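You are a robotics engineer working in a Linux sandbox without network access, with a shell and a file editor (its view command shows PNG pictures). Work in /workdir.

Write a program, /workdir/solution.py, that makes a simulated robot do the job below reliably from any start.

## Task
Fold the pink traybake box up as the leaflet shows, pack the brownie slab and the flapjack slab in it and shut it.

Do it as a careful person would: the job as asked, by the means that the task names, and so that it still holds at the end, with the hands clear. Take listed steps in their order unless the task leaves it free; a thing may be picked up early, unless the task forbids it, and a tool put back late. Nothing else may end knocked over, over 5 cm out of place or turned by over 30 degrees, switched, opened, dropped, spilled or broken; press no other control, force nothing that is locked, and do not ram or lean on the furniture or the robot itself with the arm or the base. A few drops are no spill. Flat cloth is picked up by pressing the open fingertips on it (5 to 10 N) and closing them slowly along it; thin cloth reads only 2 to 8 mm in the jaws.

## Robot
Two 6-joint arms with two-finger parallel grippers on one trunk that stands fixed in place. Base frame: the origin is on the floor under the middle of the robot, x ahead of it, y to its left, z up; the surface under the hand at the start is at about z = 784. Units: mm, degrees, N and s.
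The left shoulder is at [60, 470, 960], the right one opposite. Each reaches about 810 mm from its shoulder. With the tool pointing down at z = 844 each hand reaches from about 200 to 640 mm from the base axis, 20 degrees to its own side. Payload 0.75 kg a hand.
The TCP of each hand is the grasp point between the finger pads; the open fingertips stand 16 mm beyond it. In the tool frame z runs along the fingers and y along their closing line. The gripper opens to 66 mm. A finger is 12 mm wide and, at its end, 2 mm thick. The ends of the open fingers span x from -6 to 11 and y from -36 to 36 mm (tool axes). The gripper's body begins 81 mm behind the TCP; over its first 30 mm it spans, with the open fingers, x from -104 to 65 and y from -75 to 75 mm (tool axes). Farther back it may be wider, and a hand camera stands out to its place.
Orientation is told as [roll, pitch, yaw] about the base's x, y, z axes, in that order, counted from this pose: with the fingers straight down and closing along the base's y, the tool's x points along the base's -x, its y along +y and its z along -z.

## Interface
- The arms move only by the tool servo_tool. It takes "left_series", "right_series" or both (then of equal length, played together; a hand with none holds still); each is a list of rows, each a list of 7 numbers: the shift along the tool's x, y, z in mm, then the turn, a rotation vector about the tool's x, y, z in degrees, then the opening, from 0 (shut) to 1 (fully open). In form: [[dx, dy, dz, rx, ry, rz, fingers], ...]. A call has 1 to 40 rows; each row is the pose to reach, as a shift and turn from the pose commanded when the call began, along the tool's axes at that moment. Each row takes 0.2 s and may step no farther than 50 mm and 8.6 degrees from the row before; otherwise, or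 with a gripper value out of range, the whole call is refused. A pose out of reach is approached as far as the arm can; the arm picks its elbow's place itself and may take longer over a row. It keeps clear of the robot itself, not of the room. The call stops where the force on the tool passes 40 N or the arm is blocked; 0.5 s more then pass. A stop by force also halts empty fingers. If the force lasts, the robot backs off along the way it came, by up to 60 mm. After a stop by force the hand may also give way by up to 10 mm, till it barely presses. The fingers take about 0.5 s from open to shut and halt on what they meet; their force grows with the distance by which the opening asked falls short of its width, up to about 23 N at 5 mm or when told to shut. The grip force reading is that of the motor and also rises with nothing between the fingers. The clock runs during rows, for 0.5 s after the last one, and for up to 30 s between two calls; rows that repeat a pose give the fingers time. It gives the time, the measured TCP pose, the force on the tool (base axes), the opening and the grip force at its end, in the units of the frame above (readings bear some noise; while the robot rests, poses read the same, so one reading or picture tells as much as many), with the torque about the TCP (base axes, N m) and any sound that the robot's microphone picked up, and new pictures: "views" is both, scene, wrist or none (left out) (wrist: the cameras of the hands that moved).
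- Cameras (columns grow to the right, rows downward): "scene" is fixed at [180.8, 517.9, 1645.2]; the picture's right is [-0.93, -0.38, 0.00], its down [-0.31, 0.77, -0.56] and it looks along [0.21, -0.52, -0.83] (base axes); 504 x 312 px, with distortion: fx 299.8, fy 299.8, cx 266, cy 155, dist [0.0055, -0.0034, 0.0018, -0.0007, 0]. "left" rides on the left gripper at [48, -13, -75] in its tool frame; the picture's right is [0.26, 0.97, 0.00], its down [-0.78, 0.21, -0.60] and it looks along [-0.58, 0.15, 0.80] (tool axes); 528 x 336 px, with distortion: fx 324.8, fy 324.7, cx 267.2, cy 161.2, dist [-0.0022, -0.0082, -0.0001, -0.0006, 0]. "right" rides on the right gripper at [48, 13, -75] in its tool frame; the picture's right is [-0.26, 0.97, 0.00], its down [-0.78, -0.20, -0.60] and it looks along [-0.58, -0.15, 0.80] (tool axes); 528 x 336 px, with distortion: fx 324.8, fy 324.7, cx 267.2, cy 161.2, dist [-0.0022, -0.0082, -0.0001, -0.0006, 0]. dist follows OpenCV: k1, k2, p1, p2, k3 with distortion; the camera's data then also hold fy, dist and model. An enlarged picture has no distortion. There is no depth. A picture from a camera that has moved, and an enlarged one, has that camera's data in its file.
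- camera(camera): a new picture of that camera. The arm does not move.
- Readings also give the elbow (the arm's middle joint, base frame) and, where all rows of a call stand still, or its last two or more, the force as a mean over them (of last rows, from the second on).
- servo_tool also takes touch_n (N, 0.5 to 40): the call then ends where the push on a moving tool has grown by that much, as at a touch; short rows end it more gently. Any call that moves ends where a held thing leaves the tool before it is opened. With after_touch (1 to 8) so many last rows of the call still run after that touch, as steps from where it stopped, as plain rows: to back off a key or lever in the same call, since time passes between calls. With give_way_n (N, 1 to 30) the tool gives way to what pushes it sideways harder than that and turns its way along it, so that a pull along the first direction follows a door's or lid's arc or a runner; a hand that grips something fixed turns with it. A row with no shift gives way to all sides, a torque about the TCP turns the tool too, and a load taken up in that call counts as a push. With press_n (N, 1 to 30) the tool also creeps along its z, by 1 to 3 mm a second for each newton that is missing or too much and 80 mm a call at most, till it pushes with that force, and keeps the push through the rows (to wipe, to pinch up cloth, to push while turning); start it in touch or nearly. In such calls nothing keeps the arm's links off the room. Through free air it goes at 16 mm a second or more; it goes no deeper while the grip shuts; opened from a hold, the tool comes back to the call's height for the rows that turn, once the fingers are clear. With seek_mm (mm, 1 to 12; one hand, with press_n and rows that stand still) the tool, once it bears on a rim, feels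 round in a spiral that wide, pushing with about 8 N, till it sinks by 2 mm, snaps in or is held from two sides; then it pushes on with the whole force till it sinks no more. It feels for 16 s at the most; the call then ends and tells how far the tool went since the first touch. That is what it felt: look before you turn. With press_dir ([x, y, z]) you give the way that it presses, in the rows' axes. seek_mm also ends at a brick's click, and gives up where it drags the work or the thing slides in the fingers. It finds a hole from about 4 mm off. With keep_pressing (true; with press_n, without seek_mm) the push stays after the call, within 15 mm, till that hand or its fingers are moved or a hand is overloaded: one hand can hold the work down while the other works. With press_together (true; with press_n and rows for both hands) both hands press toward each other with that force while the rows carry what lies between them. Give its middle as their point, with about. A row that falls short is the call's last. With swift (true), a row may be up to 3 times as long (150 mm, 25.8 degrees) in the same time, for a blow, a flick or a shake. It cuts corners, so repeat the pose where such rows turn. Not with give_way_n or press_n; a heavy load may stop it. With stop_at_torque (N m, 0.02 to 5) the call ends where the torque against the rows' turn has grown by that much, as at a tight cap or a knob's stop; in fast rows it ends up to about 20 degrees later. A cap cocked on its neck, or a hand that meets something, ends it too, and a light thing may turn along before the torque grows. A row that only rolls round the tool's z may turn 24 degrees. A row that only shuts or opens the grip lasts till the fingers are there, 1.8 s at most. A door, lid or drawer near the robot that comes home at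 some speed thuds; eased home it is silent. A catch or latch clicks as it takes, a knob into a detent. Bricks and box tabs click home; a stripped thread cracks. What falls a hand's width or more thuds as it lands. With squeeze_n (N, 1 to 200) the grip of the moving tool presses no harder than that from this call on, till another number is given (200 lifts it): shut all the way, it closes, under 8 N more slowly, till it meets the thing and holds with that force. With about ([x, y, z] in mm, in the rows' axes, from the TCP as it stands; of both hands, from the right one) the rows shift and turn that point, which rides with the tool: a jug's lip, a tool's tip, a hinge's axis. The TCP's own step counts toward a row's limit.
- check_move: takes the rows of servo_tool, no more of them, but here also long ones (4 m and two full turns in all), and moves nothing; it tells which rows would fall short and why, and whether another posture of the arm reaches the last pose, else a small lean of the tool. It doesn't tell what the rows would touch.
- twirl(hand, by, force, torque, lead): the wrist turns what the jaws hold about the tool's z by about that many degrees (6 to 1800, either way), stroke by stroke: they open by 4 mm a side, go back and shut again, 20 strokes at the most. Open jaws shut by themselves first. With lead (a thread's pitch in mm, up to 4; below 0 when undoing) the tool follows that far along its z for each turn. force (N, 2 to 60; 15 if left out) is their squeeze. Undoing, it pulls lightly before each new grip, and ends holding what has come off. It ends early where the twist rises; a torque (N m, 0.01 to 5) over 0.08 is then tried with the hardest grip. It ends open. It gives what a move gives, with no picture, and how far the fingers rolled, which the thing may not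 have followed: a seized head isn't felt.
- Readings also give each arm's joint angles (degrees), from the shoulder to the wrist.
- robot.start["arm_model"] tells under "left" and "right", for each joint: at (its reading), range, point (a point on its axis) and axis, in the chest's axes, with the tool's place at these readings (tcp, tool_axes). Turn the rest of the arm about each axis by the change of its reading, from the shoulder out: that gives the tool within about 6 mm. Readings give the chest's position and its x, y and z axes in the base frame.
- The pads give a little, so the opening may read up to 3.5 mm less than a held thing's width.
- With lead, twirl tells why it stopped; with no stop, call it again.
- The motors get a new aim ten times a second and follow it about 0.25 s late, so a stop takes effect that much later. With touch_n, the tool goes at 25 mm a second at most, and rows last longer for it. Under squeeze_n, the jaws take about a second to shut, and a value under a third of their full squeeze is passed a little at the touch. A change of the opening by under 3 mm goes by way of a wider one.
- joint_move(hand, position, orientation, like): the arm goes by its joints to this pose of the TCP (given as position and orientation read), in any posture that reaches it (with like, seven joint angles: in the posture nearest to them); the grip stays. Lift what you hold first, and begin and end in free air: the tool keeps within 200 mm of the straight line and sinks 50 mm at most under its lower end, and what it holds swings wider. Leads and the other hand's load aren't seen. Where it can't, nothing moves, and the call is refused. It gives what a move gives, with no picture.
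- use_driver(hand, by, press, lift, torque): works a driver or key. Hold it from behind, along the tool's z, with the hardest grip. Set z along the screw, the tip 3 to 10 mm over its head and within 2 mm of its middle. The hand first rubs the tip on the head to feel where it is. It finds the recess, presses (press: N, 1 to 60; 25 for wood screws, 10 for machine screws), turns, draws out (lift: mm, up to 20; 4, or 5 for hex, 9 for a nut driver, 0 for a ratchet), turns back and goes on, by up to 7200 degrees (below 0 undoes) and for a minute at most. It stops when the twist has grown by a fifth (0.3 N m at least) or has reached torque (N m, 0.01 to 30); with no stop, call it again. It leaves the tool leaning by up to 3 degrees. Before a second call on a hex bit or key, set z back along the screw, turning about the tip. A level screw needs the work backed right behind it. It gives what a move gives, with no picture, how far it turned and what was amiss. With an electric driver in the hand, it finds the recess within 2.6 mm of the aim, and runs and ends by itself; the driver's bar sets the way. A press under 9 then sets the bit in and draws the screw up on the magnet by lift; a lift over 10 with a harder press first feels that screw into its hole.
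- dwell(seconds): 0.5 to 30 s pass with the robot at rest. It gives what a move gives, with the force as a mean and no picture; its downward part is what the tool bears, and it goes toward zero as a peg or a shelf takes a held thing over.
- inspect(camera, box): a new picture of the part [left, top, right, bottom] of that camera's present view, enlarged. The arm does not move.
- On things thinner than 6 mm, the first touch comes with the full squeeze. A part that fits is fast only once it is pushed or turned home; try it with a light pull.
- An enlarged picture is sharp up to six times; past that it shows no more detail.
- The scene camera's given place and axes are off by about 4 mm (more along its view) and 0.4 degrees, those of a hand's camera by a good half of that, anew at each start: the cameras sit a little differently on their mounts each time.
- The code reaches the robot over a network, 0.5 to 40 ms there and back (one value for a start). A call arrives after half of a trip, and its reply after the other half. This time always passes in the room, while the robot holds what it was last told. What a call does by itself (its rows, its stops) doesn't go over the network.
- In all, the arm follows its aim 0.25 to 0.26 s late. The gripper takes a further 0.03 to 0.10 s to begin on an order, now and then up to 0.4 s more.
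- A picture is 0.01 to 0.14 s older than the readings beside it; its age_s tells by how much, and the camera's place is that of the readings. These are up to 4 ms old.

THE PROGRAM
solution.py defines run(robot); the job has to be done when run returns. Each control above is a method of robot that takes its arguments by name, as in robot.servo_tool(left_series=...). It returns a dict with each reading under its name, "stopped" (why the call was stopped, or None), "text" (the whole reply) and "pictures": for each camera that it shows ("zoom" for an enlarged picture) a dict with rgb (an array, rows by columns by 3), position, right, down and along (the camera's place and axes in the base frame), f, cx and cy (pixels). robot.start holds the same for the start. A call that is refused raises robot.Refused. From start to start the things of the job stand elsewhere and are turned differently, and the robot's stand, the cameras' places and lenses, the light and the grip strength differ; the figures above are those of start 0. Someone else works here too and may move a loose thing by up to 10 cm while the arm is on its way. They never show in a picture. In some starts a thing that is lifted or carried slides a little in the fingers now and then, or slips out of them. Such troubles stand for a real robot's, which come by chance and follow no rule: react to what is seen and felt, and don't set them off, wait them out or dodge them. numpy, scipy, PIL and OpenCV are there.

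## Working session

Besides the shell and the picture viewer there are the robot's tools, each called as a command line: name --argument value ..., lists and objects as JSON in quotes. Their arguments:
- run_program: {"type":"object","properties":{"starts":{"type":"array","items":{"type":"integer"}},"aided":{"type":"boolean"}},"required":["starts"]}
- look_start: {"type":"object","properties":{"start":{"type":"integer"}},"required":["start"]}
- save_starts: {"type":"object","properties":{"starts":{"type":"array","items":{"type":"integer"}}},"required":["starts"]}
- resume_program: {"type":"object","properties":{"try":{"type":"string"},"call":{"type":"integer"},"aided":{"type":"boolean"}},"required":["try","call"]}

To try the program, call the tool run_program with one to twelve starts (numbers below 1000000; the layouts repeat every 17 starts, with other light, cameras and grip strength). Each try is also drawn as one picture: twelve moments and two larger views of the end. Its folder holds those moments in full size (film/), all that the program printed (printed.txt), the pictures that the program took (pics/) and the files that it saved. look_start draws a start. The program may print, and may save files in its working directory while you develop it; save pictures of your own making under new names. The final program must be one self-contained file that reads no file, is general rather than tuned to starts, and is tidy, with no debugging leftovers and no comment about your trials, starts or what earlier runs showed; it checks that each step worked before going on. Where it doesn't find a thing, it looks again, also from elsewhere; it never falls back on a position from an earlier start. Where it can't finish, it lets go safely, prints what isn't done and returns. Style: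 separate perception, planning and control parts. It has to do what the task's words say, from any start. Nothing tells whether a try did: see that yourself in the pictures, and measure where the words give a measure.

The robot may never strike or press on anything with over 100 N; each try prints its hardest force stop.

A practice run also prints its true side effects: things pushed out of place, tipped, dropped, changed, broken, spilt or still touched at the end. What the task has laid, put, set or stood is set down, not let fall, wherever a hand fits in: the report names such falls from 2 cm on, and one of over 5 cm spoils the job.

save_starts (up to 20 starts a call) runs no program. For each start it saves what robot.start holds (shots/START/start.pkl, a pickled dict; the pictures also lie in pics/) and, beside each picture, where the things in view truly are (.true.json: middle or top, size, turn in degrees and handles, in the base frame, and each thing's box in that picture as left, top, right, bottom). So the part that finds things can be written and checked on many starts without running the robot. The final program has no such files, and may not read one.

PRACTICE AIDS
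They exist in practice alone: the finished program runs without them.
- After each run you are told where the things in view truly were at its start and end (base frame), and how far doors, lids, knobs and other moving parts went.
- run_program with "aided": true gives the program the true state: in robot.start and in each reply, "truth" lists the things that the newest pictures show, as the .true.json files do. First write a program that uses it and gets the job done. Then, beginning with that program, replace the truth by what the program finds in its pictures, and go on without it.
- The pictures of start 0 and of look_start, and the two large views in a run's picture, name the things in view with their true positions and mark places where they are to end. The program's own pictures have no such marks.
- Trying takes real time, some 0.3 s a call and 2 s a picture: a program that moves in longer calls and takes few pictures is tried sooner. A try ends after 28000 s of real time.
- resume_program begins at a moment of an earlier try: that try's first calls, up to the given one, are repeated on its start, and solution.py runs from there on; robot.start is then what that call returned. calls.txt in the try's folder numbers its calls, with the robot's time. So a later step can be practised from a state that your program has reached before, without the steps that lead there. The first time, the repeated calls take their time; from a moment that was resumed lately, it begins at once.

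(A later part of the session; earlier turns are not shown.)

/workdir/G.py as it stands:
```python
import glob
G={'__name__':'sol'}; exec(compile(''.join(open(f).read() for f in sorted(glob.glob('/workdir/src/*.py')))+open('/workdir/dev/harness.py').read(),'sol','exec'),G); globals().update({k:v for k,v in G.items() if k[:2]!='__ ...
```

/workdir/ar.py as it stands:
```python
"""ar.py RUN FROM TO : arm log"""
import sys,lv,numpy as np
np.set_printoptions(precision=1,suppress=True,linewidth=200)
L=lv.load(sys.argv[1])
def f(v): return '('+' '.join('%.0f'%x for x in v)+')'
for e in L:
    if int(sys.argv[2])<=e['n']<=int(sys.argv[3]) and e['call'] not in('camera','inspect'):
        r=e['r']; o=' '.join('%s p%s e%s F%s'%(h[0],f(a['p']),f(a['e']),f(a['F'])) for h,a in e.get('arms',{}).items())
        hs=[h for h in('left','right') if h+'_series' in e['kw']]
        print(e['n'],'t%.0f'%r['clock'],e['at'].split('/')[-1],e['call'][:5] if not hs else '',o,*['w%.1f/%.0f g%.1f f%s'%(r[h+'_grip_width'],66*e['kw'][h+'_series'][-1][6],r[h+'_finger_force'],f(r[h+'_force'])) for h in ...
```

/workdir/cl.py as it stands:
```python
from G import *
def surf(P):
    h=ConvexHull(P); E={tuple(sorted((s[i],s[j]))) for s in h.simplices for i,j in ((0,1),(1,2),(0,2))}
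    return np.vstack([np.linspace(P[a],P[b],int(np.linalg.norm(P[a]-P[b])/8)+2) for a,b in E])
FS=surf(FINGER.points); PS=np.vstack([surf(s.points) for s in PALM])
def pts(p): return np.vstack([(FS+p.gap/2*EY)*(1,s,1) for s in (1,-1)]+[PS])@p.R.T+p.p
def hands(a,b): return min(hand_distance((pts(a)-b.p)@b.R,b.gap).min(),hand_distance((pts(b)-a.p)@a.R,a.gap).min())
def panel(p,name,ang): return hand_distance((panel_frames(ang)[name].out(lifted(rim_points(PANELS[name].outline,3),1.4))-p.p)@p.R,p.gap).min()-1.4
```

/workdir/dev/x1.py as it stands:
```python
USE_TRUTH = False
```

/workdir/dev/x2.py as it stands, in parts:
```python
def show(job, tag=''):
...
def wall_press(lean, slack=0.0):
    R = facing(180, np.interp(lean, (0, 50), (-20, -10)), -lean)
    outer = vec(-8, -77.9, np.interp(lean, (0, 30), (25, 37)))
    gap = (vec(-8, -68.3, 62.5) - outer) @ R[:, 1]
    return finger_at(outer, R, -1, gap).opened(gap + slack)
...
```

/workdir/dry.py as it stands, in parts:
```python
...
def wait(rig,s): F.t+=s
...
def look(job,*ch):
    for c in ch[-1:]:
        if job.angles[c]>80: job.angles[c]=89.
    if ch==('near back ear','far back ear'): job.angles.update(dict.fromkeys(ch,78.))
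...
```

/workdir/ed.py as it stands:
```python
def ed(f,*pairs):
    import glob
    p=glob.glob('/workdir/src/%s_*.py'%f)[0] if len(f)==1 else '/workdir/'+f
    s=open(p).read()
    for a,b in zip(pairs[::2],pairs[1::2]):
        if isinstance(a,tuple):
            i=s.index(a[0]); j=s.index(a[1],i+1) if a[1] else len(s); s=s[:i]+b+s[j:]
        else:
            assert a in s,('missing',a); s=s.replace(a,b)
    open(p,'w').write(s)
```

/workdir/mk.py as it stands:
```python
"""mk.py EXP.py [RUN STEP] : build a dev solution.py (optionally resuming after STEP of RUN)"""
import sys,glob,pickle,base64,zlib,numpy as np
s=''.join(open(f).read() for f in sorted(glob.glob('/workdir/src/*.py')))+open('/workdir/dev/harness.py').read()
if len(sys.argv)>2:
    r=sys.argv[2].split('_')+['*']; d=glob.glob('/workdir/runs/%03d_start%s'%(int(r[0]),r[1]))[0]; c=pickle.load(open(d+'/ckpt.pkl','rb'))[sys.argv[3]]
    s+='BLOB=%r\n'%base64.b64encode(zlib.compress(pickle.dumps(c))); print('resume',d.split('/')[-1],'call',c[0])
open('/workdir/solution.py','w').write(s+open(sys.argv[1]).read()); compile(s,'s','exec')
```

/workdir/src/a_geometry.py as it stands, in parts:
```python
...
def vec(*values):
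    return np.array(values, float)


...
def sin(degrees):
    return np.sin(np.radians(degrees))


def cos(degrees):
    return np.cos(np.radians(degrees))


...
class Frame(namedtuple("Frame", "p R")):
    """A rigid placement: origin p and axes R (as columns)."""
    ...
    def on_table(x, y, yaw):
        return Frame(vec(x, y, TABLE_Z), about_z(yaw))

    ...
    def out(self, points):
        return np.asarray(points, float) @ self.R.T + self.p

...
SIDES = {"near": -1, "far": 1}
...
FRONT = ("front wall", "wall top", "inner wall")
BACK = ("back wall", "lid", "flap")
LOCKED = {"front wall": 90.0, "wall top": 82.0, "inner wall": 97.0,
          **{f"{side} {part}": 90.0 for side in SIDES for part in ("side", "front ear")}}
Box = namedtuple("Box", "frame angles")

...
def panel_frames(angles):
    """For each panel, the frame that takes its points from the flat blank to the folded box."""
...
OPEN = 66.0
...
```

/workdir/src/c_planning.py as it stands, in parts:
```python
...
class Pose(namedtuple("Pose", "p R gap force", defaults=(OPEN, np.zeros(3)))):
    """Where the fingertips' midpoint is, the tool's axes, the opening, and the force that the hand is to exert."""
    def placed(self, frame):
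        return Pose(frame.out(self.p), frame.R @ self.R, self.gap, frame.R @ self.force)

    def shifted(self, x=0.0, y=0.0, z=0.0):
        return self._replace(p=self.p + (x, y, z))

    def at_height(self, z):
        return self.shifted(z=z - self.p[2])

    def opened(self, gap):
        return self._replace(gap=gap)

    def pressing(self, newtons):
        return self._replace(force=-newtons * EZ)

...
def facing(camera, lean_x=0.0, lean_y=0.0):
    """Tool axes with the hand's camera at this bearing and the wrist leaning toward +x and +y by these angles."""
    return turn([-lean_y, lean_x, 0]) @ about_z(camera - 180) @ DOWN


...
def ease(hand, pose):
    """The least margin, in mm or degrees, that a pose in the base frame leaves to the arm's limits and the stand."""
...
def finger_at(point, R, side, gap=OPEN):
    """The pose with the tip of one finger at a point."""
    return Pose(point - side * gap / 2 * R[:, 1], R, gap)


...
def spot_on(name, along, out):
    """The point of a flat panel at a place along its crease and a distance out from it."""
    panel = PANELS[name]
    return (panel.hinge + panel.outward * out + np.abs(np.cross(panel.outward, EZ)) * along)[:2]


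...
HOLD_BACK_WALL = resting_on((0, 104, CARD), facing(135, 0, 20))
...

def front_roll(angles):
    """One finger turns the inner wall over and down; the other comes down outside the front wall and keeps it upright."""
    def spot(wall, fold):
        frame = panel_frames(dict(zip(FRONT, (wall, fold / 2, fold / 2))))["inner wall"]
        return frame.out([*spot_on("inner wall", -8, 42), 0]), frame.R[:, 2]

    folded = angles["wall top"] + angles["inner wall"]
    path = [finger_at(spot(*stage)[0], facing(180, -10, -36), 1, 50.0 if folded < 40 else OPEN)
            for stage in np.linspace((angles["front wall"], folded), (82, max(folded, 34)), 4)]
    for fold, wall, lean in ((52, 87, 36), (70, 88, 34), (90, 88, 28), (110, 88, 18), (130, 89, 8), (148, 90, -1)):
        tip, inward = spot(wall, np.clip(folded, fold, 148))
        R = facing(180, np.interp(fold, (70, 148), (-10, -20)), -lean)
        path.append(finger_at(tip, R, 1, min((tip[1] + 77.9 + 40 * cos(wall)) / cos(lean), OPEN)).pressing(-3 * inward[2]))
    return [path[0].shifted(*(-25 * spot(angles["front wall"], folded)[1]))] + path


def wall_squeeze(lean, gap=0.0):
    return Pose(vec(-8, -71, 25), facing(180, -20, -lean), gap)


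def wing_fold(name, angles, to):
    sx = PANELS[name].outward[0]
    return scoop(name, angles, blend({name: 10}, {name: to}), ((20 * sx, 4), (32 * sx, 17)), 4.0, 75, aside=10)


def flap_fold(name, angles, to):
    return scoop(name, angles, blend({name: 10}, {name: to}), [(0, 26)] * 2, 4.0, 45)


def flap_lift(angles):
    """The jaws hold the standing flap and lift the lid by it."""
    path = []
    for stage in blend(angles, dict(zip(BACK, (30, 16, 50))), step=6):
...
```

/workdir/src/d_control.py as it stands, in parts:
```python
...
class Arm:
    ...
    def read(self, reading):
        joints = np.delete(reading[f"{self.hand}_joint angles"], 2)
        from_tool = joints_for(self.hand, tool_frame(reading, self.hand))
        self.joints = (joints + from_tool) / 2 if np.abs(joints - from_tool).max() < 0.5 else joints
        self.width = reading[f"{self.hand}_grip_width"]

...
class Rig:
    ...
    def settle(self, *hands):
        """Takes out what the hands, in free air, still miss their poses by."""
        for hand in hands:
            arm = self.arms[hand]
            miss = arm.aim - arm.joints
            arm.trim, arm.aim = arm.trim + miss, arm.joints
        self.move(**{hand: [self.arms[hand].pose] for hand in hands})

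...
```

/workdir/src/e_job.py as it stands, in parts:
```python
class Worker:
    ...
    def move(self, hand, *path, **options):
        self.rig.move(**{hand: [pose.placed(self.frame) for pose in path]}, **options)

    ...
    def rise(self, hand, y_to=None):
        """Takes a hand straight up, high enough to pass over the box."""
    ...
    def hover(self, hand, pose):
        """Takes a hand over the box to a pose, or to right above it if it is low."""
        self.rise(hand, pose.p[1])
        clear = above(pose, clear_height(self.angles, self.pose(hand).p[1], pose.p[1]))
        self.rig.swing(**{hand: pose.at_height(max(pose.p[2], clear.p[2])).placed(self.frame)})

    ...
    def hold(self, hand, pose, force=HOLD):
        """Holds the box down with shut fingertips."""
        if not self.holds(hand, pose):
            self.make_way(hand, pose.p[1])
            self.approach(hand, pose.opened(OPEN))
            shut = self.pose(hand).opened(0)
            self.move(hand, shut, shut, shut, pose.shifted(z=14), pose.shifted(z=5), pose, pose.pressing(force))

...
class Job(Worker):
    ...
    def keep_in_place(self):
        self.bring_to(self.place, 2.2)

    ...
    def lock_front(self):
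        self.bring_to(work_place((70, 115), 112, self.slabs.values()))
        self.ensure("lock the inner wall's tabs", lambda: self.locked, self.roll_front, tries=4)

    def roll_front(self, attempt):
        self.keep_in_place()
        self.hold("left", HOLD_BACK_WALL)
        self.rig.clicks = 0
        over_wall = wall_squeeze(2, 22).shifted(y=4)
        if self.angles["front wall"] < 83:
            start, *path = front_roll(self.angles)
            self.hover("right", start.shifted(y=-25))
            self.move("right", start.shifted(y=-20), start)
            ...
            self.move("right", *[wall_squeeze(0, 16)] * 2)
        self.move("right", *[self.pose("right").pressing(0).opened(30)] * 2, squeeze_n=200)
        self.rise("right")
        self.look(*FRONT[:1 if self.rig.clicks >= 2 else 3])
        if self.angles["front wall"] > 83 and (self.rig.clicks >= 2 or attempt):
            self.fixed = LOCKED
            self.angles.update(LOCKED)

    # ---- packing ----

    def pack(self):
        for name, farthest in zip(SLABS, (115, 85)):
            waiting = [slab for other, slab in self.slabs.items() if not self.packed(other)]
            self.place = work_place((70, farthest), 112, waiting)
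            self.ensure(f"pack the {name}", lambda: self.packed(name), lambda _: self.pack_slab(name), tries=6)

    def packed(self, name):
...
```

```bash
cd /workdir && cat runs/053_start43/out.txt
```

```text
== roll 319 t608
  324 drag (395 74 -2.6) FR=46
  STOP 333  ['stopped in row 26 (right hand): the held thing left the tool; the commanded pose is now the measured one']
  335 rolled [87.8, 68.0, 75.4] tab [-35.8  17.6] tips [-63.6  35. ] w34.3 g1 clicks 0
== exp 335 t637
  337 over [88.5, 70.4, 86.7] tab [-47.4   9.6] tips [-66.8  32.9] w22.9 g3 clicks 0
  339 14 [89.7, 73.3, 98.3] tab [-61.3   4.6] tips [-71.  32.] w14.3 g3 clicks 0
  341 sq12 [89.7, 69.7, 106.0] tab [-65.7   4.5] tips [-71.9  32.4] w11.2 g10 clicks 0
  343 press [89.9, 69.3, 109.6] tab [-68.9   4.4] tips [-72.7  28.6] w9.5 g11 clicks 0
  345 loose [89.8, 72.1, 107.3] tab [-69.3   4. ] tips [-73.3  26.2] w15.4 g1 clicks 0
  348 lean [89.8, 71.8, 107.2] tab [-68.9   4.1] tips [-71.1  46.4] w30.8 g0 clicks 0
  350 touch [89.8, 71.8, 107.2] tab [-68.9   4.1] tips [-70.5  46.8] w26.4 g2 clicks 0
  352 p5 [89.8, 71.9, 107.1] tab [-68.9   4.1] tips [-70.8  46.6] w27.3 g3 clicks 0
  354 p10 [89.8, 72.2, 106.8] tab [-68.9   4. ] tips [-71.2  46.1] w27.9 g5 clicks 0
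  SOUND 355 click, click
  356 p15 [89.6, 80.6, 98.7] tab [-69.    3.1] tips [-70.9  44.6] w28.6 g6 clicks 2
  358 p20 [89.6, 82.1, 97.1] tab [-68.9   2.9] tips [-71.5  43.6] w29.7 g9 clicks 2
  360  [89.6, 82.2, 97.1] tab [-69.    2.9] tips [-71.9  43.7] w29.7 g8 clicks 2
  362 off [89.6, 82.2, 97.1] tab [-69.    2.9] tips [-71.8  47.7] w35.6 g0 clicks 2
  364  [89.6, 82.1, 97.1] tab [-68.9   2.9] tips [-71.8  48.9] w35.6 g0 clicks 2
== end 364 t690
```

```bash
cd /workdir && cat dev/lockx.py > dev/x2.py; cat >> dev/x2.py <<'E'
def exp(job):
    def m(tag, *p, **k): job.move('right', *p, **k); show(job, tag + ' f%s' % np.round(job.rig.reply['right_force']))
    m('over', wall_squeeze(0, 22).shifted(y=4))
    m('14', wall_squeeze(-3, 14))
    m('sq', *[wall_squeeze(-3).shifted(y=-1)] * 3)
    m('sq12', wall_squeeze(-3).shifted(y=-1), squeeze_n=10)
    m('press', wall_squeeze(-3).shifted(y=-1).pressing(15))
    m('loose', *[wall_press(0, 5)] * 2)
    m('lean', *[wall_press(a, 5) for a in (15, 30, 50)], squeeze_n=200)
    m('touch', wall_press(50))
    for f in (10, 15, 20, 24, 28): m('p%d' % f, wall_press(50, -f / 4).pressing(f))
    m('off', wall_press(50, 10))
    job.rig.wait(20); show(job)
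STEPS = [roll, exp]
E
python3 mk.py dev/x2.py 49_43 raise_front
```

```text
resume 049_start43 call 319
```

resume_program --try "049_start43" --call 319 --aided true

```text
start 43: the program ran to its end; ended at 680 s after 47 calls; force stops 0; side effects: bake box front is still touched; bake box inner is still touched; bake box back is still touched; picture: runs/054_start43/film.png
truly, at the start (base frame, mm): pink traybake box middle [421.0, 159.0, 785.0], turned -17.0 degrees; brownie slab middle [415.0, -131.0, 793.0], turned 153.0 degrees; pink traybake box inside top [421.0, 161.0, 787.0], turned -17.0 degrees; flapjack slab middle [616.0, -102.0, 793.0], turned -138.0 degrees; pink traybake box left side middle [315.0, 192.0, 785.0], turned to -0.0 degrees (shut 90.0, open 0.0); pink traybake box left back ear middle [345.0, 290.0, 785.0], turned to 0.0 degrees (shut 90.0, open 0.0); pink traybake box back wall middle [452.0, 261.0, 785.0], turned to -0.0 degrees (shut 90.0, open 0.0); pink traybake box left front ear middle [285.0, 93.0, 785.0], turned to -0.0 degrees (shut 90.0, open 0.0); pink traybake box left lid wing middle [387.0, 390.0, 785.0], turned to 0.0 degrees (shut 90.0, open 0.0); pink traybake box front wall middle [390.0, 58.0, 785.0], turned to -0.0 degrees (shut 90.0, open 0.0); pink traybake box lid middle [481.0, 358.0, 785.0], turned to 0.0 degrees (shut 90.0, open 0.0); pink traybake box right side middle [527.0, 127.0, 785.0], turned to -0.0 degrees (shut 90.0, open 0.0); pink traybake box wall top middle [380.0, 26.0, 785.0], turned to -0.0 degrees (shut 90.0, open 0.0); pink traybake box right back ear middle [557.0, 225.0, 785.0], turned to 0.0 degrees (shut 90.0, open 0.0); pink traybake box inner wall middle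 [371.0, -5.0, 785.0], turned to -0.0 degrees (shut 90.0, open 0.0); pink traybake box right lid wing middle [577.0, 332.0, 785.0], turned to 0.0 degrees (shut 90.0, open 0.0)
truly, at the end (base frame, mm): pink traybake box middle [398.0, 73.0, 785.0], turned -3.0 degrees; brownie slab middle [415.0, -131.0, 793.0], turned 153.0 degrees; pink traybake box inside top [398.0, 74.0, 787.0], turned -3.0 degrees; flapjack slab middle [616.0, -102.0, 793.0], turned -138.0 degrees; pink traybake box wall top middle [394.0, -12.0, 846.0], turned to 42.1 degrees (shut 90.0, open 0.0); pink traybake box back wall middle [403.0, 179.0, 785.0], turned to 0.1 degrees (shut 90.0, open 0.0); pink traybake box front wall middle [394.0, -9.0, 815.0], turned to 80.6 degrees (shut 90.0, open 0.0); pink traybake box inner wall middle [395.0, 17.0, 837.0], turned to 82.4 degrees (shut 90.0, open 0.0); pink traybake box left front ear middle [342.0, 1.0, 815.0], turned to 88.9 degrees (shut 90.0, open 0.0); pink traybake box right back ear middle [454.0, 145.0, 815.0], turned to 86.5 degrees (shut 90.0, open 0.0); pink traybake box left back ear middle [349.0, 151.0, 815.0], turned to 84.8 degrees (shut 90.0, open 0.0); pink traybake box right front ear middle [447.0, -3.0, 815.0], turned to 88.9 degrees (shut 90.0, open 0.0); pink traybake box lid middle [407.0, 280.0, 785.0], turned to 0.1 degrees (shut 90.0, open 0.0); pink traybake box left side middle [316.0, 76.0, 815.0], turned to 89.2 degrees (shut 90.0, open 0.0); pink traybake box right side middle [480.0, 69.0, 815.0], turned to 89.2 degrees (shut 90.0, open 0.0); pink traybake box right lid wing middle [507.0, 279.0, 785.0], turned to 0.1 degrees (shut 90.0, open 0.0)
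truly, parts that move: pink traybake box left side turns from 90 (shut) to 0 (open) degrees: -0 at the start, -0 to 89.8 on the way, 89.2 at the end; pink traybake box left back ear turns from 90 (shut) to 0 (open) degrees: 0 at the start, 0 to 85.4 on the way, 84.8 at the end; pink traybake box back wall turns from 90 (shut) to 0 (open) degrees: -0 at the start, -0.1 to 4.3 on the way, 0.1 at the end; pink traybake box left front ear turns from 90 (shut) to 0 (open) degrees: -0 at the start, -0 to 90 on the way, 88.9 at the end; pink traybake box left lid wing turns from 90 (shut) to 0 (open) degrees: 0 at the start, 0 to 0.5 on the way, 0.5 at the end; pink traybake box front wall turns from 90 (shut) to 0 (open) degrees: -0 at the start, -0 to 90.4 on the way, 80.6 at the end; pink traybake box lid turns from 90 (shut) to 0 (open) degrees: 0 at the start, -0.1 to 0.1 on the way, 0.1 at the end; pink traybake box right side turns from 90 (shut) to 0 (open) degrees: -0 at the start, -0 to 89.7 on the way, 89.2 at the end
```

```bash
cd /workdir && cat runs/054_start43/out.txt
```

```text
== roll 319 t608
  324 drag (395 73 -2.5) FR=46
  334 rolled [88.2, 75.7, 71.8] tab [-38.7  14. ] tips [-63.3  30.8] w31.7 g1 clicks 0
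== exp 334 t636
  STOP 335  ['stopped in row 3 (right hand): the held thing left the tool; the commanded pose is now the measured one']
  337 over f[-4. -7.  4.] [88.6, 74.3, 84.8] tab [-49.1   8.3] tips [-66.8  29.4] w22.9 g5 clicks 0
  339 14 f[ 0. -1.  2.] [89.7, 76.9, 92.0] tab [-58.5   4.7] tips [-69.7  29.1] w15.8 g8 clicks 0
  341 sq f[-0. -1.  5.] [90.4, 68.9, 111.1] tab [-70.    4.3] tips [-72.   29.6] w8.8 g16 clicks 0
  343 sq12 f[3. 3. 5.] [90.4, 69.0, 111.0] tab [-70.    4.3] tips [-72.3  29.3] w8.8 g10 clicks 0
  345 press f[ 3.  3. 14.] [89.9, 74.5, 105.7] tab [-70.1   3.8] tips [-72.6  26.6] w9.0 g10 clicks 0
  347 loose f[-0.  2. -2.] [89.9, 69.3, 109.3] tab [-68.6   4.4] tips [-72.9  23.5] w15.2 g2 clicks 0
  350 lean f[-0.  1. -0.] [80.8, 34.9, 91.1] tab [-30.7  39.5] tips [-70.1  43.3] w33.4 g15 clicks 0
  352 touch f[ 2.  3. -0.] [82.1, 25.7, 102.2] tab [-31.8  37.2] tips [-70.1  43.2] w31.7 g22 clicks 0
  354 p10 f[-0.  3. 10.] [83.1, 21.0, 108.3] tab [-32.4  35.4] tips [-69.6  43.5] w30.8 g20 clicks 0
  356 p15 f[ 5.  9. 11.] [83.5, 20.6, 109.5] tab [-32.7  34.4] tips [-70.   42.8] w30.4 g19 clicks 0
  358 p20 f[ 4.  9. 16.] [83.9, 19.9, 111.0] tab [-33.   33.4] tips [-70.   43.1] w29.9 g19 clicks 0
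  360 p24 f[ 2.  9. 21.] [85.1, 16.7, 116.4] tab [-34.1  30.8] tips [-70.   42.1] w29.0 g21 clicks 0
  362 p28 f[ 5. 11. 25.] [85.7, 16.1, 118.5] tab [-34.8  29.2] tips [-69.6  41.9] w28.6 g20 clicks 0
  364 off f[-0. -1. -0.] [81.2, 42.1, 83.5] tab [-29.4  39.1] tips [-69.1  43.1] w36.1 g2 clicks 0
  366  [80.6, 42.1, 82.4] tab [-29.4  40.7] tips [-69.8  42.9] w36.1 g2 clicks 0
== end 366 t680
```

```bash
cd /workdir && cat dev/lockx.py > dev/x2.py; cat >> dev/x2.py <<'E'
def wall_pry(lean, slack=None, depth=42.0):
    R = facing(180, -20, lean)
    gap = (9.5 + depth * sin(lean)) / cos(lean)
    pose = finger_at(vec(-8, -77.9 - depth * sin(lean), 60 - depth * cos(lean)), R, -1, gap)
    return pose.opened(0.0 if slack is None else gap + slack)
def exp(job):
    def m(tag, *p, **k): job.move('right', *p, **k); show(job, tag + ' f%s' % np.round(job.rig.reply['right_force']))
    m('over', wall_squeeze(0, 22).shifted(y=4))
    m('14', wall_pry(0, 5).shifted(y=2))
    m('sq', *[wall_pry(0)] * 3)
    m('press', wall_pry(0).pressing(20))
    for a in (3, 6, 9, 12, 15): m('a%d' % a, wall_pry(a).pressing(20))
    m('off', wall_pry(10, 8))
STEPS = [roll, exp]
E
python3 mk.py dev/x2.py 49_43 raise_front; python3 - <<'E'
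from cl import *
exec(open('dev/x2.py').read())
for a in (0,5,10,15):
    p=wall_pry(a,0); print(a,p.p,p.gap,p.R[:,1],[round(panel(p,n,LOCKED),1) for n in FRONT+('near side',)],[round(ease('right',p.placed(Frame.on_table(397,y,0)))) for y in (50,70,90,115)])
E
```

```text
resume 049_start43 call 319
0 [ -8.  -73.2  18. ] 9.5 [0. 1. 0.] [np.float64(2.7), np.float64(2.7), np.float64(2.7), np.float64(21.4)] [43, 46, 42, 20]
5 [ -7.9 -75.   17.6] 13.21081232475061 [ 0.   1.  -0.1] [np.float64(2.7), np.float64(2.7), np.float64(6.6), np.float64(17.0)] [50, 45, 28, 5]
10 [ -7.7 -76.8  17.2] 17.052286002670105 [ 0.   1.  -0.2] [np.float64(2.5), np.float64(2.5), np.float64(6.0), np.float64(12.6)] [48, 31, 13, -9]
15 [ -7.5 -78.6  16.8] 21.088989796002938 [ 0.   1.  -0.3] [np.float64(2.1), np.float64(2.1), np.float64(4.2), np.float64(8.4)] [34, 16, -2, -24]
```

```bash
cd /workdir && cat dev/lockx.py > dev/x2.py; cat >> dev/x2.py <<'E'
def wall_pry(lean, gap=0.0):
    return Pose(vec(-8, -73 - 21 * sin(max(lean - 5, 0)), 18), facing(180, -20, lean), gap)
def exp(job):
    def m(tag, *p, **k): job.move('right', *p, **k); show(job, tag + ' f%s' % np.round(job.rig.reply['right_force']))
    m('over', wall_squeeze(0, 22).shifted(y=4))
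    m('14', wall_pry(-5, 15).shifted(y=3))
    m('sq', *[wall_pry(-5)] * 3)
    m('press', wall_pry(-5).pressing(20))
    for a in (-2, 1, 4, 7, 10): m('a%d' % a, wall_pry(a).pressing(20))
    m('p28', wall_pry(10).pressing(28))
    m('off', wall_pry(5, 18))
STEPS = [roll, exp]
E
python3 mk.py dev/x2.py 49_43 raise_front
```

```text
resume 049_start43 call 319
```

resume_program --try "049_start43" --call 319 --aided true

```text
start 43: the program ran to its end; ended at 653 s after 40 calls; force stops 0; side effects: bake box back is still touched; picture: runs/055_start43/film.png
truly, at the start (base frame, mm): pink traybake box middle [421.0, 159.0, 785.0], turned -17.0 degrees; brownie slab middle [415.0, -131.0, 793.0], turned 153.0 degrees; pink traybake box inside top [421.0, 161.0, 787.0], turned -17.0 degrees; flapjack slab middle [616.0, -102.0, 793.0], turned -138.0 degrees; pink traybake box left side middle [315.0, 192.0, 785.0], turned to -0.0 degrees (shut 90.0, open 0.0); pink traybake box left back ear middle [345.0, 290.0, 785.0], turned to 0.0 degrees (shut 90.0, open 0.0); pink traybake box back wall middle [452.0, 261.0, 785.0], turned to -0.0 degrees (shut 90.0, open 0.0); pink traybake box left front ear middle [285.0, 93.0, 785.0], turned to -0.0 degrees (shut 90.0, open 0.0); pink traybake box left lid wing middle [387.0, 390.0, 785.0], turned to 0.0 degrees (shut 90.0, open 0.0); pink traybake box front wall middle [390.0, 58.0, 785.0], turned to -0.0 degrees (shut 90.0, open 0.0); pink traybake box lid middle [481.0, 358.0, 785.0], turned to 0.0 degrees (shut 90.0, open 0.0); pink traybake box right side middle [527.0, 127.0, 785.0], turned to -0.0 degrees (shut 90.0, open 0.0); pink traybake box wall top middle [380.0, 26.0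, 785.0], turned to -0.0 degrees (shut 90.0, open 0.0); pink traybake box right back ear middle [557.0, 225.0, 785.0], turned to 0.0 degrees (shut 90.0, open 0.0); pink traybake box inner wall middle [371.0, -5.0, 785.0], turned to -0.0 degrees (shut 90.0, open 0.0); pink traybake box right lid wing middle [577.0, 332.0, 785.0], turned to 0.0 degrees (shut 90.0, open 0.0)
truly, at the end (base frame, mm): pink traybake box middle [397.0, 72.0, 785.0], turned -3.0 degrees; brownie slab middle [415.0, -131.0, 793.0], turned 153.0 degrees; pink traybake box inside top [397.0, 74.0, 787.0], turned -3.0 degrees; flapjack slab middle [616.0, -102.0, 793.0], turned -138.0 degrees; pink traybake box front wall middle [392.0, -4.0, 815.0], turned to 89.6 degrees (shut 90.0, open 0.0); pink traybake box inner wall middle [392.0, 3.0, 816.0], turned to 101.2 degrees (shut 90.0, open 0.0); pink traybake box back wall middle [403.0, 178.0, 785.0], turned to -0.0 degrees (shut 90.0, open 0.0); pink traybake box wall top middle [392.0, -1.0, 845.0], turned to 77.9 degrees (shut 90.0, open 0.0); pink traybake box left front ear middle [339.0, 2.0, 815.0], turned to 89.6 degrees (shut 90.0, open 0.0); pink traybake box right back ear middle [454.0, 144.0, 815.0], turned to 86.6 degrees (shut 90.0, open 0.0); pink traybake box right front ear middle [445.0, -4.0, 815.0], turned to 89.6 degrees (shut 90.0, open 0.0); pink traybake box left back ear middle [348.0, 151.0, 815.0], turned to 84.8 degrees (shut 90.0, open 0.0); pink traybake box lid middle [409.0, 279.0, 785.0], turned to 0.2 degrees (shut 90.0, open 0.0); pink traybake box left side middle [315.0, 77.0, 815.0], turned to 88.8 degrees (shut 90.0, open 0.0); pink traybake box right side middle [479.0, 67.0, 815.0], turned to 88.8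 degrees (shut 90.0, open 0.0); pink traybake box right lid wing middle [509.0, 277.0, 785.0], turned to 0.1 degrees (shut 90.0, open 0.0)
truly, parts that move: pink traybake box left side turns from 90 (shut) to 0 (open) degrees: -0 at the start, -0 to 88.8 on the way, 88.8 at the end; pink traybake box left back ear turns from 90 (shut) to 0 (open) degrees: 0 at the start, 0 to 85.4 on the way, 84.8 at the end; pink traybake box back wall turns from 90 (shut) to 0 (open) degrees: -0 at the start, -0 to 1.7 on the way, -0 at the end; pink traybake box left front ear turns from 90 (shut) to 0 (open) degrees: -0 at the start, -0 to 90 on the way, 89.6 at the end; pink traybake box left lid wing turns from 90 (shut) to 0 (open) degrees: 0 at the start, 0 to 0.5 on the way, 0.5 at the end; pink traybake box front wall turns from 90 (shut) to 0 (open) degrees: -0 at the start, -0 to 90.4 on the way, 89.6 at the end; pink traybake box lid turns from 90 (shut) to 0 (open) degrees: 0 at the start, -0.1 to 0.2 on the way, 0.2 at the end; pink traybake box right side turns from 90 (shut) to 0 (open) degrees: -0 at the start, -0 to 88.8 on the way, 88.8 at the end
```

```bash
cd /workdir && cat runs/055_start43/out.txt
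```

```text
== roll 319 t608
  324 drag (396 74 -2.7) FR=46
  STOP 333  ['stopped in row 27 (right hand): the held thing left the tool; the commanded pose is now the measured one']
  335 rolled [87.8, 66.9, 75.5] tab [-35.   18.4] tips [-63.7  35.3] w35.0 g0 clicks 0
== exp 335 t637
  STOP 336  ['stopped in row 3 (right hand): the held thing left the tool; the commanded pose is now the measured one']
  338 over f[-2. -6.  3.] [88.7, 67.8, 91.6] tab [-49.7   8.9] tips [-67.5  32.3] w21.3 g3 clicks 0
  STOP 339  ['stopped in row 2 (right hand): the held thing left the tool; the commanded pose is now the measured one']
  341 14 f[2. 2. 0.] [89.5, 68.3, 105.3] tab [-63.6   4.9] tips [-69.9  16.3] w15.4 g1 clicks 0
  343 sq f[0. 0. 0.] [89.9, 72.3, 107.9] tab [-70.1   4. ] tips [-72.9  16.1] w9.0 g24 clicks 0
  345 press f[ 4.  7. 16.] [89.9, 72.8, 107.4] tab [-70.1   4. ] tips [-73.6  15.3] w8.8 g23 clicks 0
  347 a-2 f[ 5.  6. 19.] [89.8, 74.1, 106.1] tab [-70.1   3.8] tips [-73.9  14.9] w8.6 g23 clicks 0
  349 a1 f[ 0. -1. 19.] [90.0, 75.5, 104.8] tab [-70.1   3.6] tips [-73.8  15.1] w8.6 g23 clicks 0
  351 a4 f[-2. -1. 18.] [90.4, 76.3, 104.0] tab [-70.1   3.5] tips [-74.   14.7] w8.8 g23 clicks 0
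  353 a7 f[ 0.  2. 20.] [90.4, 77.1, 103.2] tab [-70.1   3.4] tips [-74.4  14.4] w9.5 g23 clicks 0
  355 a10 f[ 0.  0. 22.] [90.4, 77.9, 102.4] tab [-70.    3.3] tips [-75.3  14.3] w11.7 g23 clicks 0
  357 p28 f[-1. -4. 23.] [90.4, 78.8, 101.6] tab [-70.1   3.2] tips [-75.6  11.4] w11.9 g23 clicks 0
  359 off f[-0.  1. -0.] [89.6, 77.9, 101.2] tab [-68.8   3.4] tips [-74.1  12.4] w18.3 g0 clicks 0
== end 359 t653
```

```bash
cd /workdir && cat dev/lockx.py > dev/x2.py; cat >> dev/x2.py <<'E'
def wall_pry(lean, gap=0.0):
    return Pose(vec(-8, -72.5, 20), facing(180, -20, lean), gap)
def exp(job):
    def m(tag, *p, **k): job.move('right', *p, **k); show(job, tag + ' f%s' % np.round(job.rig.reply['right_force']))
    m('14', wall_squeeze(0, 22).shifted(y=4), wall_pry(-5, 15).shifted(y=3))
    m('sq', *[wall_pry(-5)] * 3)
    m('pry', *[wall_pry(a).pressing(22) for a in (-5, -2, 1, 4, 7)])
    m('sq12', *[wall_pry(a).pressing(22) for a in (6, 4, 4)], squeeze_n=12)
    m('off', wall_pry(4, 16).pressing(8), wall_pry(0, 30), wall_pry(0, 30))
    top = Pose(vec(0, -61, 62.5), facing(180, -6, -55), 0.0)
    m('up', wall_pry(0, 30).at_height(80), top.shifted(z=20), top.shifted(z=20), top.shifted(z=5), squeeze_n=200)
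    for f in (0, 10, 15, 20, 25, 30): m('p%d' % f, top.pressing(f))
    job.rig.wait(8); show(job)
    m('off', top.shifted(z=20))
    job.rig.wait(20); show(job)
STEPS = [roll, exp]
E
python3 mk.py dev/x2.py 49_43 raise_front
```

```text
resume 049_start43 call 319
```

resume_program --try "049_start43" --call 319 --aided true

```text
start 43: the program ran to its end; ended at 659 s after 41 calls; force stops 1, the hardest at 40 N; side effects: bake box back is still touched; picture: runs/056_start43/film.png
truly, at the start (base frame, mm): pink traybake box middle [421.0, 159.0, 785.0], turned -17.0 degrees; brownie slab middle [415.0, -131.0, 793.0], turned 153.0 degrees; pink traybake box inside top [421.0, 161.0, 787.0], turned -17.0 degrees; flapjack slab middle [616.0, -102.0, 793.0], turned -138.0 degrees; pink traybake box left side middle [315.0, 192.0, 785.0], turned to -0.0 degrees (shut 90.0, open 0.0); pink traybake box left back ear middle [345.0, 290.0, 785.0], turned to 0.0 degrees (shut 90.0, open 0.0); pink traybake box back wall middle [452.0, 261.0, 785.0], turned to -0.0 degrees (shut 90.0, open 0.0); pink traybake box left front ear middle [285.0, 93.0, 785.0], turned to -0.0 degrees (shut 90.0, open 0.0); pink traybake box left lid wing middle [387.0, 390.0, 785.0], turned to 0.0 degrees (shut 90.0, open 0.0); pink traybake box front wall middle [390.0, 58.0, 785.0], turned to -0.0 degrees (shut 90.0, open 0.0); pink traybake box lid middle [481.0, 358.0, 785.0], turned to 0.0 degrees (shut 90.0, open 0.0); pink traybake box right side middle [527.0, 127.0, 785.0], turned to -0.0 degrees (shut 90.0, open 0.0); pink traybake box wall top middle [380.0, 26.0, 785.0], turned to -0.0 degrees (shut 90.0, open 0.0); pink traybake box right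 back ear middle [557.0, 225.0, 785.0], turned to 0.0 degrees (shut 90.0, open 0.0); pink traybake box inner wall middle [371.0, -5.0, 785.0], turned to -0.0 degrees (shut 90.0, open 0.0); pink traybake box right lid wing middle [577.0, 332.0, 785.0], turned to 0.0 degrees (shut 90.0, open 0.0)
truly, at the end (base frame, mm): pink traybake box middle [401.0, 73.0, 785.0], turned -2.0 degrees; brownie slab middle [415.0, -131.0, 793.0], turned 153.0 degrees; pink traybake box inside top [401.0, 75.0, 787.0], turned -2.0 degrees; flapjack slab middle [616.0, -102.0, 793.0], turned -138.0 degrees; pink traybake box wall top middle [398.0, 0.0, 844.0], turned to 94.5 degrees (shut 90.0, open 0.0); pink traybake box back wall middle [405.0, 179.0, 785.0], turned to -0.0 degrees (shut 90.0, open 0.0); pink traybake box front wall middle [398.0, -4.0, 815.0], turned to 89.6 degrees (shut 90.0, open 0.0); pink traybake box inner wall middle [398.0, 3.0, 814.0], turned to 84.8 degrees (shut 90.0, open 0.0); pink traybake box right back ear middle [456.0, 146.0, 815.0], turned to 86.6 degrees (shut 90.0, open 0.0); pink traybake box left front ear middle [346.0, 2.0, 815.0], turned to 89.6 degrees (shut 90.0, open 0.0); pink traybake box left back ear middle [351.0, 151.0, 815.0], turned to 84.9 degrees (shut 90.0, open 0.0); pink traybake box lid middle [408.0, 280.0, 785.0], turned to 0.1 degrees (shut 90.0, open 0.0); pink traybake box left side middle [319.0, 76.0, 815.0], turned to 89.8 degrees (shut 90.0, open 0.0); pink traybake box right side middle [482.0, 70.0, 815.0], turned to 89.8 degrees (shut 90.0, open 0.0); pink traybake box right lid wing middle [508.0, 280.0, 785.0], turned to 0.1 degrees (shut 90.0, open 0.0); pink traybake box left lid wing middle [309.0,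 287.0, 785.0], turned to 0.6 degrees (shut 90.0, open 0.0)
truly, parts that move: pink traybake box left side turns from 90 (shut) to 0 (open) degrees: -0 at the start, -0 to 89.8 on the way, 89.8 at the end; pink traybake box left back ear turns from 90 (shut) to 0 (open) degrees: 0 at the start, 0 to 85.4 on the way, 84.9 at the end; pink traybake box back wall turns from 90 (shut) to 0 (open) degrees: -0 at the start, -0 to 0.1 on the way, -0 at the end; pink traybake box left front ear turns from 90 (shut) to 0 (open) degrees: -0 at the start, -0 to 90.8 on the way, 89.6 at the end; pink traybake box left lid wing turns from 90 (shut) to 0 (open) degrees: 0 at the start, 0 to 0.6 on the way, 0.6 at the end; pink traybake box front wall turns from 90 (shut) to 0 (open) degrees: -0 at the start, -0 to 90.4 on the way, 89.6 at the end; pink traybake box lid turns from 90 (shut) to 0 (open) degrees: 0 at the start, -0.1 to 0.1 on the way, 0.1 at the end; pink traybake box right side turns from 90 (shut) to 0 (open) degrees: -0 at the start, -0 to 89.8 on the way, 89.8 at the end
```

```bash
cd /workdir && cat runs/056_start43/out.txt
```

```text
== roll 319 t608
  324 drag (396 75 -2.4) FR=46
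  334 rolled [90.2, 76.1, 70.1] tab [-37.2  13.3] tips [-61.8  30.8] w31.7 g5 clicks 0
== exp 334 t637
  STOP 335  ['stopped in row 4 (right hand): the held thing left the tool; the commanded pose is now the measured one']
  337 14 f[-2. -4.  7.] [89.2, 73.8, 95.6] tab [-59.1   5.1] tips [-69.2  29.3] w15.4 g4 clicks 0
  339 sq f[1. 2. 7.] [89.5, 71.6, 102.2] tab [-63.7   4.5] tips [-70.7  29.3] w12.1 g18 clicks 0
  SOUND 340 click, click
  341 pry f[ 1. -0. 18.] [90.4, 80.4, 100.0] tab [-70.1   3. ] tips [-73.   17.5] w9.2 g22 clicks 2
  343 sq12 f[ 2.  3. 17.] [89.7, 80.4, 99.9] tab [-70.    3.1] tips [-73.3  16.6] w9.2 g11 clicks 2
  345 off f[2. 2. 1.] [89.6, 79.1, 100.1] tab [-68.9   3.3] tips [-74.1  17.1] w29.7 g0 clicks 2
  348 up f[-1. -2. -0.] [89.6, 79.1, 100.1] tab [-68.9   3.3] tips [-63.   63.6] w0.0 g16 clicks 2
  350 p0 f[ 1. -0. -1.] [89.6, 79.1, 100.1] tab [-68.9   3.3] tips [-61.4  62.5] w0.0 g16 clicks 2
  352 p10 f[-2.  0. 12.] [90.0, 79.1, 100.1] tab [-68.9   3.2] tips [-61.1  62. ] w0.0 g16 clicks 2
  354 p15 f[ 1.  2. 15.] [89.9, 81.0, 98.2] tab [-68.9   3. ] tips [-61.2  61.4] w0.0 g16 clicks 2
  356 p20 f[ 0.  3. 20.] [89.9, 84.6, 94.6] tab [-68.8   2.6] tips [-61.1  61.4] w0.0 g16 clicks 2
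  358 p25 f[-2.  2. 25.] [89.8, 89.9, 89.4] tab [-68.9   1.9] tips [-61.   60.8] w0.0 g16 clicks 2
  STOP 359  ['stopped in row 3 (right hand): the force on the tool passed its limit at 40 N (the readings are from after the']
EXC Trouble('stopped in row 3 (right hand): the force on the tool passed its limit at 40 N (the readings are from after the stop); the commanded pose is now the measured one') [('exp', 2131), ('m', 2123), ('move', 1436), ('noisy_move', 2066), ('move', 1239), ('_send', 1266), ('_break_off', 1218)]
  360 peek (398 73 -1.8) FR=90 WT=94 IW=85 NS=90 NFE=90 FS=90
```

```bash
cd /workdir && python3 - <<'E'
from ed import ed
ed('c',('def front_roll(angles):','def wing_fold'),'''def front_roll(angles):
    """One finger turns the inner wall over and down; the other comes down outside the front wall and keeps it upright."""
    def spot(name, wall, fold):
        frame = panel_frames(dict(zip(FRONT, (wall, fold / 2, fold / 2))))[name]
        return frame.out([*spot_on(name, -8, 42), 0]), frame.R[:, 2]

    raised, folded = angles["front wall"], angles["wall top"] + angles["inner wall"]
    if folded < 50:
        path = [finger_at(spot("inner wall", *stage)[0], facing(180, -10, -36), 1, 50.0)
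                for stage in np.linspace((raised, folded), (82, max(folded, 34)), 4)]
        path.insert(0, path[0].shifted(*(-25 * spot("inner wall", raised, folded)[1])))
    else:  # it has sprung open again, so the front wall has to be set upright first
        path = [finger_at(spot("front wall", wall, 0)[0], facing(180, -10, -50), -1)
                for wall in np.linspace(raised - 8, 88, 4)]
    for fold, wall, lean in ((52, 87, 36), (70, 88, 34), (90, 88, 28), (110, 88, 18), (130, 89, 8), (148, 90, -1)):
        if fold >= min(folded, 130):
            tip, inward = spot("inner wall", wall, fold)
            R = facing(180, np.interp(fold, (70, 148), (-10, -20)), -lean)
            gap = min((tip[1] + 77.9 + 40 * cos(wall)) / cos(lean), OPEN)
            path.append(finger_at(tip, R, 1, gap).pressing(-3 * inward[2]))
    return path


def wall_squeeze(lean, gap=0.0):
    """The jaws press the inner wall to the front wall; as they lean toward the lid, they draw its tabs down."""
    return Pose(vec(-8, -72.5 + gap / 4.5, 20), facing(180, -20, lean), gap)


WALL_PRESS = Pose(vec(0, -61, 62.5), facing(180, -6, -55), 0.0)  # the back of a finger lies across the wall top


''')
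ed('e',('    def roll_front(self, attempt):','    # ---- packing ----'),'''    def lock_tabs(self, attempt):
        self.keep_in_place()
        self.hold("left", HOLD_BACK_WALL)
        if self.angles["front wall"] < 83:
            self.roll_front()
        if self.angles["front wall"] >= 83:
            self.press_tabs_home()
        if self.angles["front wall"] >= 83 and (self.rig.clicks >= 2 or attempt):
            self.fixed = LOCKED
            self.angles.update(LOCKED)

    def roll_front(self):
        """Rolls the inner wall over the ears and starts its tabs in their slots, so that the front wall stays up."""
        start, *path = front_roll(self.angles)
        self.hover("right", start.shifted(y=-25))
        self.move("right", start.shifted(y=-20), start)
        self.rig.settle("right")
        self.move("right", *path, step=10)
        self.angles.update(zip(FRONT, (55, 40, 65)))
        self.rig.clicks = 0
        self.move("right", wall_squeeze(0, 22).shifted(z=5))
        for _ in range(2):
            if self.rig.clicks < 2:
                self.move("right", *[wall_squeeze(-5, 15)] * 2)
                self.move("right", *[wall_squeeze(-5)] * 3)
                self.move("right", *[wall_squeeze(lean).pressing(22) for lean in (-5, -2, 1, 4, 7)])
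        self.move("right", wall_squeeze(4, 16).pressing(8), *[wall_squeeze(0).opened(30)] * 2)
        self.rise("right")
        self.look_at_front()

    def press_tabs_home(self):
        self.hover("right", WALL_PRESS)
        self.move("right", WALL_PRESS.shifted(z=5), WALL_PRESS, *[WALL_PRESS.pressing(n) for n in (7, 14, 18, 21, 23, 25)])
        self.rig.wait(2)
        self.move("right", WALL_PRESS.shifted(z=5), WALL_PRESS.shifted(y=-45, z=50).opened(OPEN))
        self.look_at_front()

    def look_at_front(self):
        self.angles.update({name: LOCKED[name] for name in FRONT})
        self.look("front wall")
        if self.angles["front wall"] < 83:
            self.angles.update(zip(FRONT[1:], (40, 65)))
            self.look(*FRONT)

''','self.roll_front, tries=4','self.lock_tabs, tries=4')
ed('a',('LOCKED = {"front wall"','Box = namedtuple'),'''LOCKED = dict.fromkeys([*FRONT, *(f"{side} {part}" for side in SIDES for part in ("side", "front ear"))], 90.0)
''')
ed('e','''WALL_PRESS.shifted(z=5), WALL_PRESS.shifted(y=-45, z=50).opened(OPEN))''','''WALL_PRESS.shifted(z=12), WALL_PRESS.shifted(y=-45, z=60).opened(OPEN))''')
E
cat dev/lockx.py > dev/x2.py; cat >> dev/x2.py <<'E'
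def exp(job):
    def m(tag, *p, **k): job.move('right', *p, **k); show(job, tag)
    m('14', wall_squeeze(0, 22).shifted(z=5), wall_squeeze(-12, 16))
    job.rig.wait(8)
    m('open', *[wall_squeeze(0).opened(30)] * 2)
    job.rise('right'); job.look_at_front(); show(job)
STEPS = [roll, exp, 'lock_front', show]
E
python3 mk.py dev/x1.py && python3 dry.py 9 | awk '/== raise_front/,/== fold_lid/' ; python3 mk.py dev/x2.py 49_43 raise_front
```

```text
== raise_front 0 t584
== lock_front 0 t616
   lock_front/lock_tabs/roll_front r:NFE=1
   lock_front/lock_tabs/press_tabs_home r:FR=1 r:WT=-0 r:IW=-0
   lock_front/lock_tabs/press_tabs_home r:WT=3 r:IW=3
== pack 0 t660
   sight_from_above/hover/rise r:NS=-1
   pack/pack_slab/pick_up r.leaflet=-42
   pack_slab/pick_up/settle r.leaflet=-42
   pack/pack_slab/pick_up r.leaflet=-51
   pack/pack_slab/pick_up r.leaflet=-40
   pack_slab/set_down/carry r.leaflet=-30
   pack_slab/set_down/carry r:FR=2 r:WT=2
   sight_from_above/hover/rise r:FR=2 r:WT=2 r:FS=-2
== fold_lid_panels 0 t716
resume 049_start43 call 319
```

resume_program --try "049_start43" --call 319 --aided true

```text
start 43: the program ran to its end; ended at 653 s after 26 calls; force stops 0; side effects: bake box inner is still touched; bake box back is still touched; picture: runs/057_start43/film.png
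truly, at the start (base frame, mm): pink traybake box middle [421.0, 159.0, 785.0], turned -17.0 degrees; brownie slab middle [415.0, -131.0, 793.0], turned 153.0 degrees; pink traybake box inside top [421.0, 161.0, 787.0], turned -17.0 degrees; flapjack slab middle [616.0, -102.0, 793.0], turned -138.0 degrees; pink traybake box left side middle [315.0, 192.0, 785.0], turned to -0.0 degrees (shut 90.0, open 0.0); pink traybake box left back ear middle [345.0, 290.0, 785.0], turned to 0.0 degrees (shut 90.0, open 0.0); pink traybake box back wall middle [452.0, 261.0, 785.0], turned to -0.0 degrees (shut 90.0, open 0.0); pink traybake box left front ear middle [285.0, 93.0, 785.0], turned to -0.0 degrees (shut 90.0, open 0.0); pink traybake box left lid wing middle [387.0, 390.0, 785.0], turned to 0.0 degrees (shut 90.0, open 0.0); pink traybake box front wall middle [390.0, 58.0, 785.0], turned to -0.0 degrees (shut 90.0, open 0.0); pink traybake box lid middle [481.0, 358.0, 785.0], turned to 0.0 degrees (shut 90.0, open 0.0); pink traybake box right side middle [527.0, 127.0, 785.0], turned to -0.0 degrees (shut 90.0, open 0.0); pink traybake box wall top middle [380.0, 26.0, 785.0], turned to -0.0 degrees (shut 90.0, open 0.0); pink traybake box right back ear middle [557.0, 225.0, 785.0], turned to 0.0 degrees (shut 90.0, open 0.0); pink traybake box inner wall middle [371.0, -5.0, 785.0], turned to -0.0 degrees (shut 90.0, open 0.0); pink traybake box right lid wing middle [577.0, 332.0, 785.0], turned to 0.0 degrees (shut 90.0, open 0.0)
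truly, at the end (base frame, mm): pink traybake box middle [389.0, 67.0, 826.0], turned -4.0 degrees; brownie slab middle [415.0, -131.0, 793.0], turned 153.0 degrees; pink traybake box inside top [389.0, 69.0, 827.0], turned -4.0 degrees; flapjack slab middle [616.0, -102.0, 793.0], turned -138.0 degrees; pink traybake box front wall middle [385.0, 8.0, 884.0], turned to 89.3 degrees (shut 90.0, open 0.0); pink traybake box back wall middle [396.0, 166.0, 790.0], turned to 12.8 degrees (shut 90.0, open 0.0); pink traybake box inner wall middle [386.0, 21.0, 883.0], turned to 107.3 degrees (shut 90.0, open 0.0); pink traybake box wall top middle [386.0, 23.0, 911.0], turned to 60.3 degrees (shut 90.0, open 0.0); pink traybake box left front ear middle [332.0, 16.0, 883.0], turned to 89.5 degrees (shut 90.0, open 0.0); pink traybake box right back ear middle [448.0, 144.0, 824.0], turned to 86.5 degrees (shut 90.0, open 0.0); pink traybake box left back ear middle [342.0, 152.0, 824.0], turned to 84.8 degrees (shut 90.0, open 0.0); pink traybake box right side middle [472.0, 73.0, 853.0], turned to 88.1 degrees (shut 90.0, open 0.0); pink traybake box right lid wing middle [503.0, 263.0, 785.0], turned to 0.3 degrees (shut 90.0, open 0.0); pink traybake box left lid wing middle [305.0, 277.0, 785.0], turned to 0.5 degrees (shut 90.0, open 0.0); pink traybake box lid flap middle [411.0, 363.0, 785.0], turned to 0.3 degrees (shut 90.0, open 0.0); box leaflet middle [747.0, 179.0, 916.0], turned -91.0 degrees
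truly, parts that move: pink traybake box left side turns from 90 (shut) to 0 (open) degrees: -0 at the start, -0 to 88.5 on the way, 88.3 at the end; pink traybake box left back ear turns from 90 (shut) to 0 (open) degrees: 0 at the start, 0 to 85.4 on the way, 84.8 at the end; pink traybake box back wall turns from 90 (shut) to 0 (open) degrees: -0 at the start, -0 to 13.1 on the way, 12.8 at the end; pink traybake box left front ear turns from 90 (shut) to 0 (open) degrees: -0 at the start, -0 to 90.2 on the way, 89.5 at the end; pink traybake box left lid wing turns from 90 (shut) to 0 (open) degrees: 0 at the start, 0 to 0.5 on the way, 0.5 at the end; pink traybake box front wall turns from 90 (shut) to 0 (open) degrees: -0 at the start, -0 to 89.5 on the way, 89.3 at the end; pink traybake box lid turns from 90 (shut) to 0 (open) degrees: 0 at the start, -0.1 to 10.4 on the way, 10.4 at the end; pink traybake box right side turns from 90 (shut) to 0 (open) degrees: -0 at the start, -0 to 88.2 on the way, 88.1 at the end
```

```bash
cd /workdir && cat runs/057_start43/out.txt; python3 ar.py 57_43 343 400
```

```text
== roll 319 t608
  324 drag (396 74 -2.4) FR=46
  STOP 333  ['stopped in row 27 (right hand): the held thing left the tool; the commanded pose is now the measured one']
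  335 rolled [88.4, 69.4, 76.0] tab [-37.2  15.8] tips [-63.4  33.8] w31.5 g3 clicks 0
== exp 335 t637
  STOP 336  ['stopped in row 4 (right hand): the held thing left the tool; the commanded pose is now the measured one']
  338 14 [89.5, 72.3, 100.6] tab [-62.7   4.6] tips [-69.5  29.9] w13.2 g16 clicks 0
  341 open [89.4, 68.0, 103.2] tab [-61.2   5.3] tips [-74.8  13.1] w30.1 g0 clicks 0
  342 rise r [-23 -70  78] err [-15   3 -47] w33
  344 LOST
EXC Trouble("the box doesn't look as it should") [('exp', 2147), ('look_at_front', 1760), ('look', 1419)]
  345 peek (387 76 -4.0) WT=60 IW=107
```

```bash
cd /workdir && python3 - <<'E'
from ed import ed
ed('e','*[wall_squeeze(0).opened(30)] * 2)','*[wall_squeeze(0).opened(OPEN)] * 3)')
ed('dev/x2.py','*[wall_squeeze(0).opened(30)] * 2)','*[wall_squeeze(0).opened(OPEN)] * 3)')
E
python3 mk.py dev/x2.py 49_43 raise_front
```

```text
resume 049_start43 call 319
```

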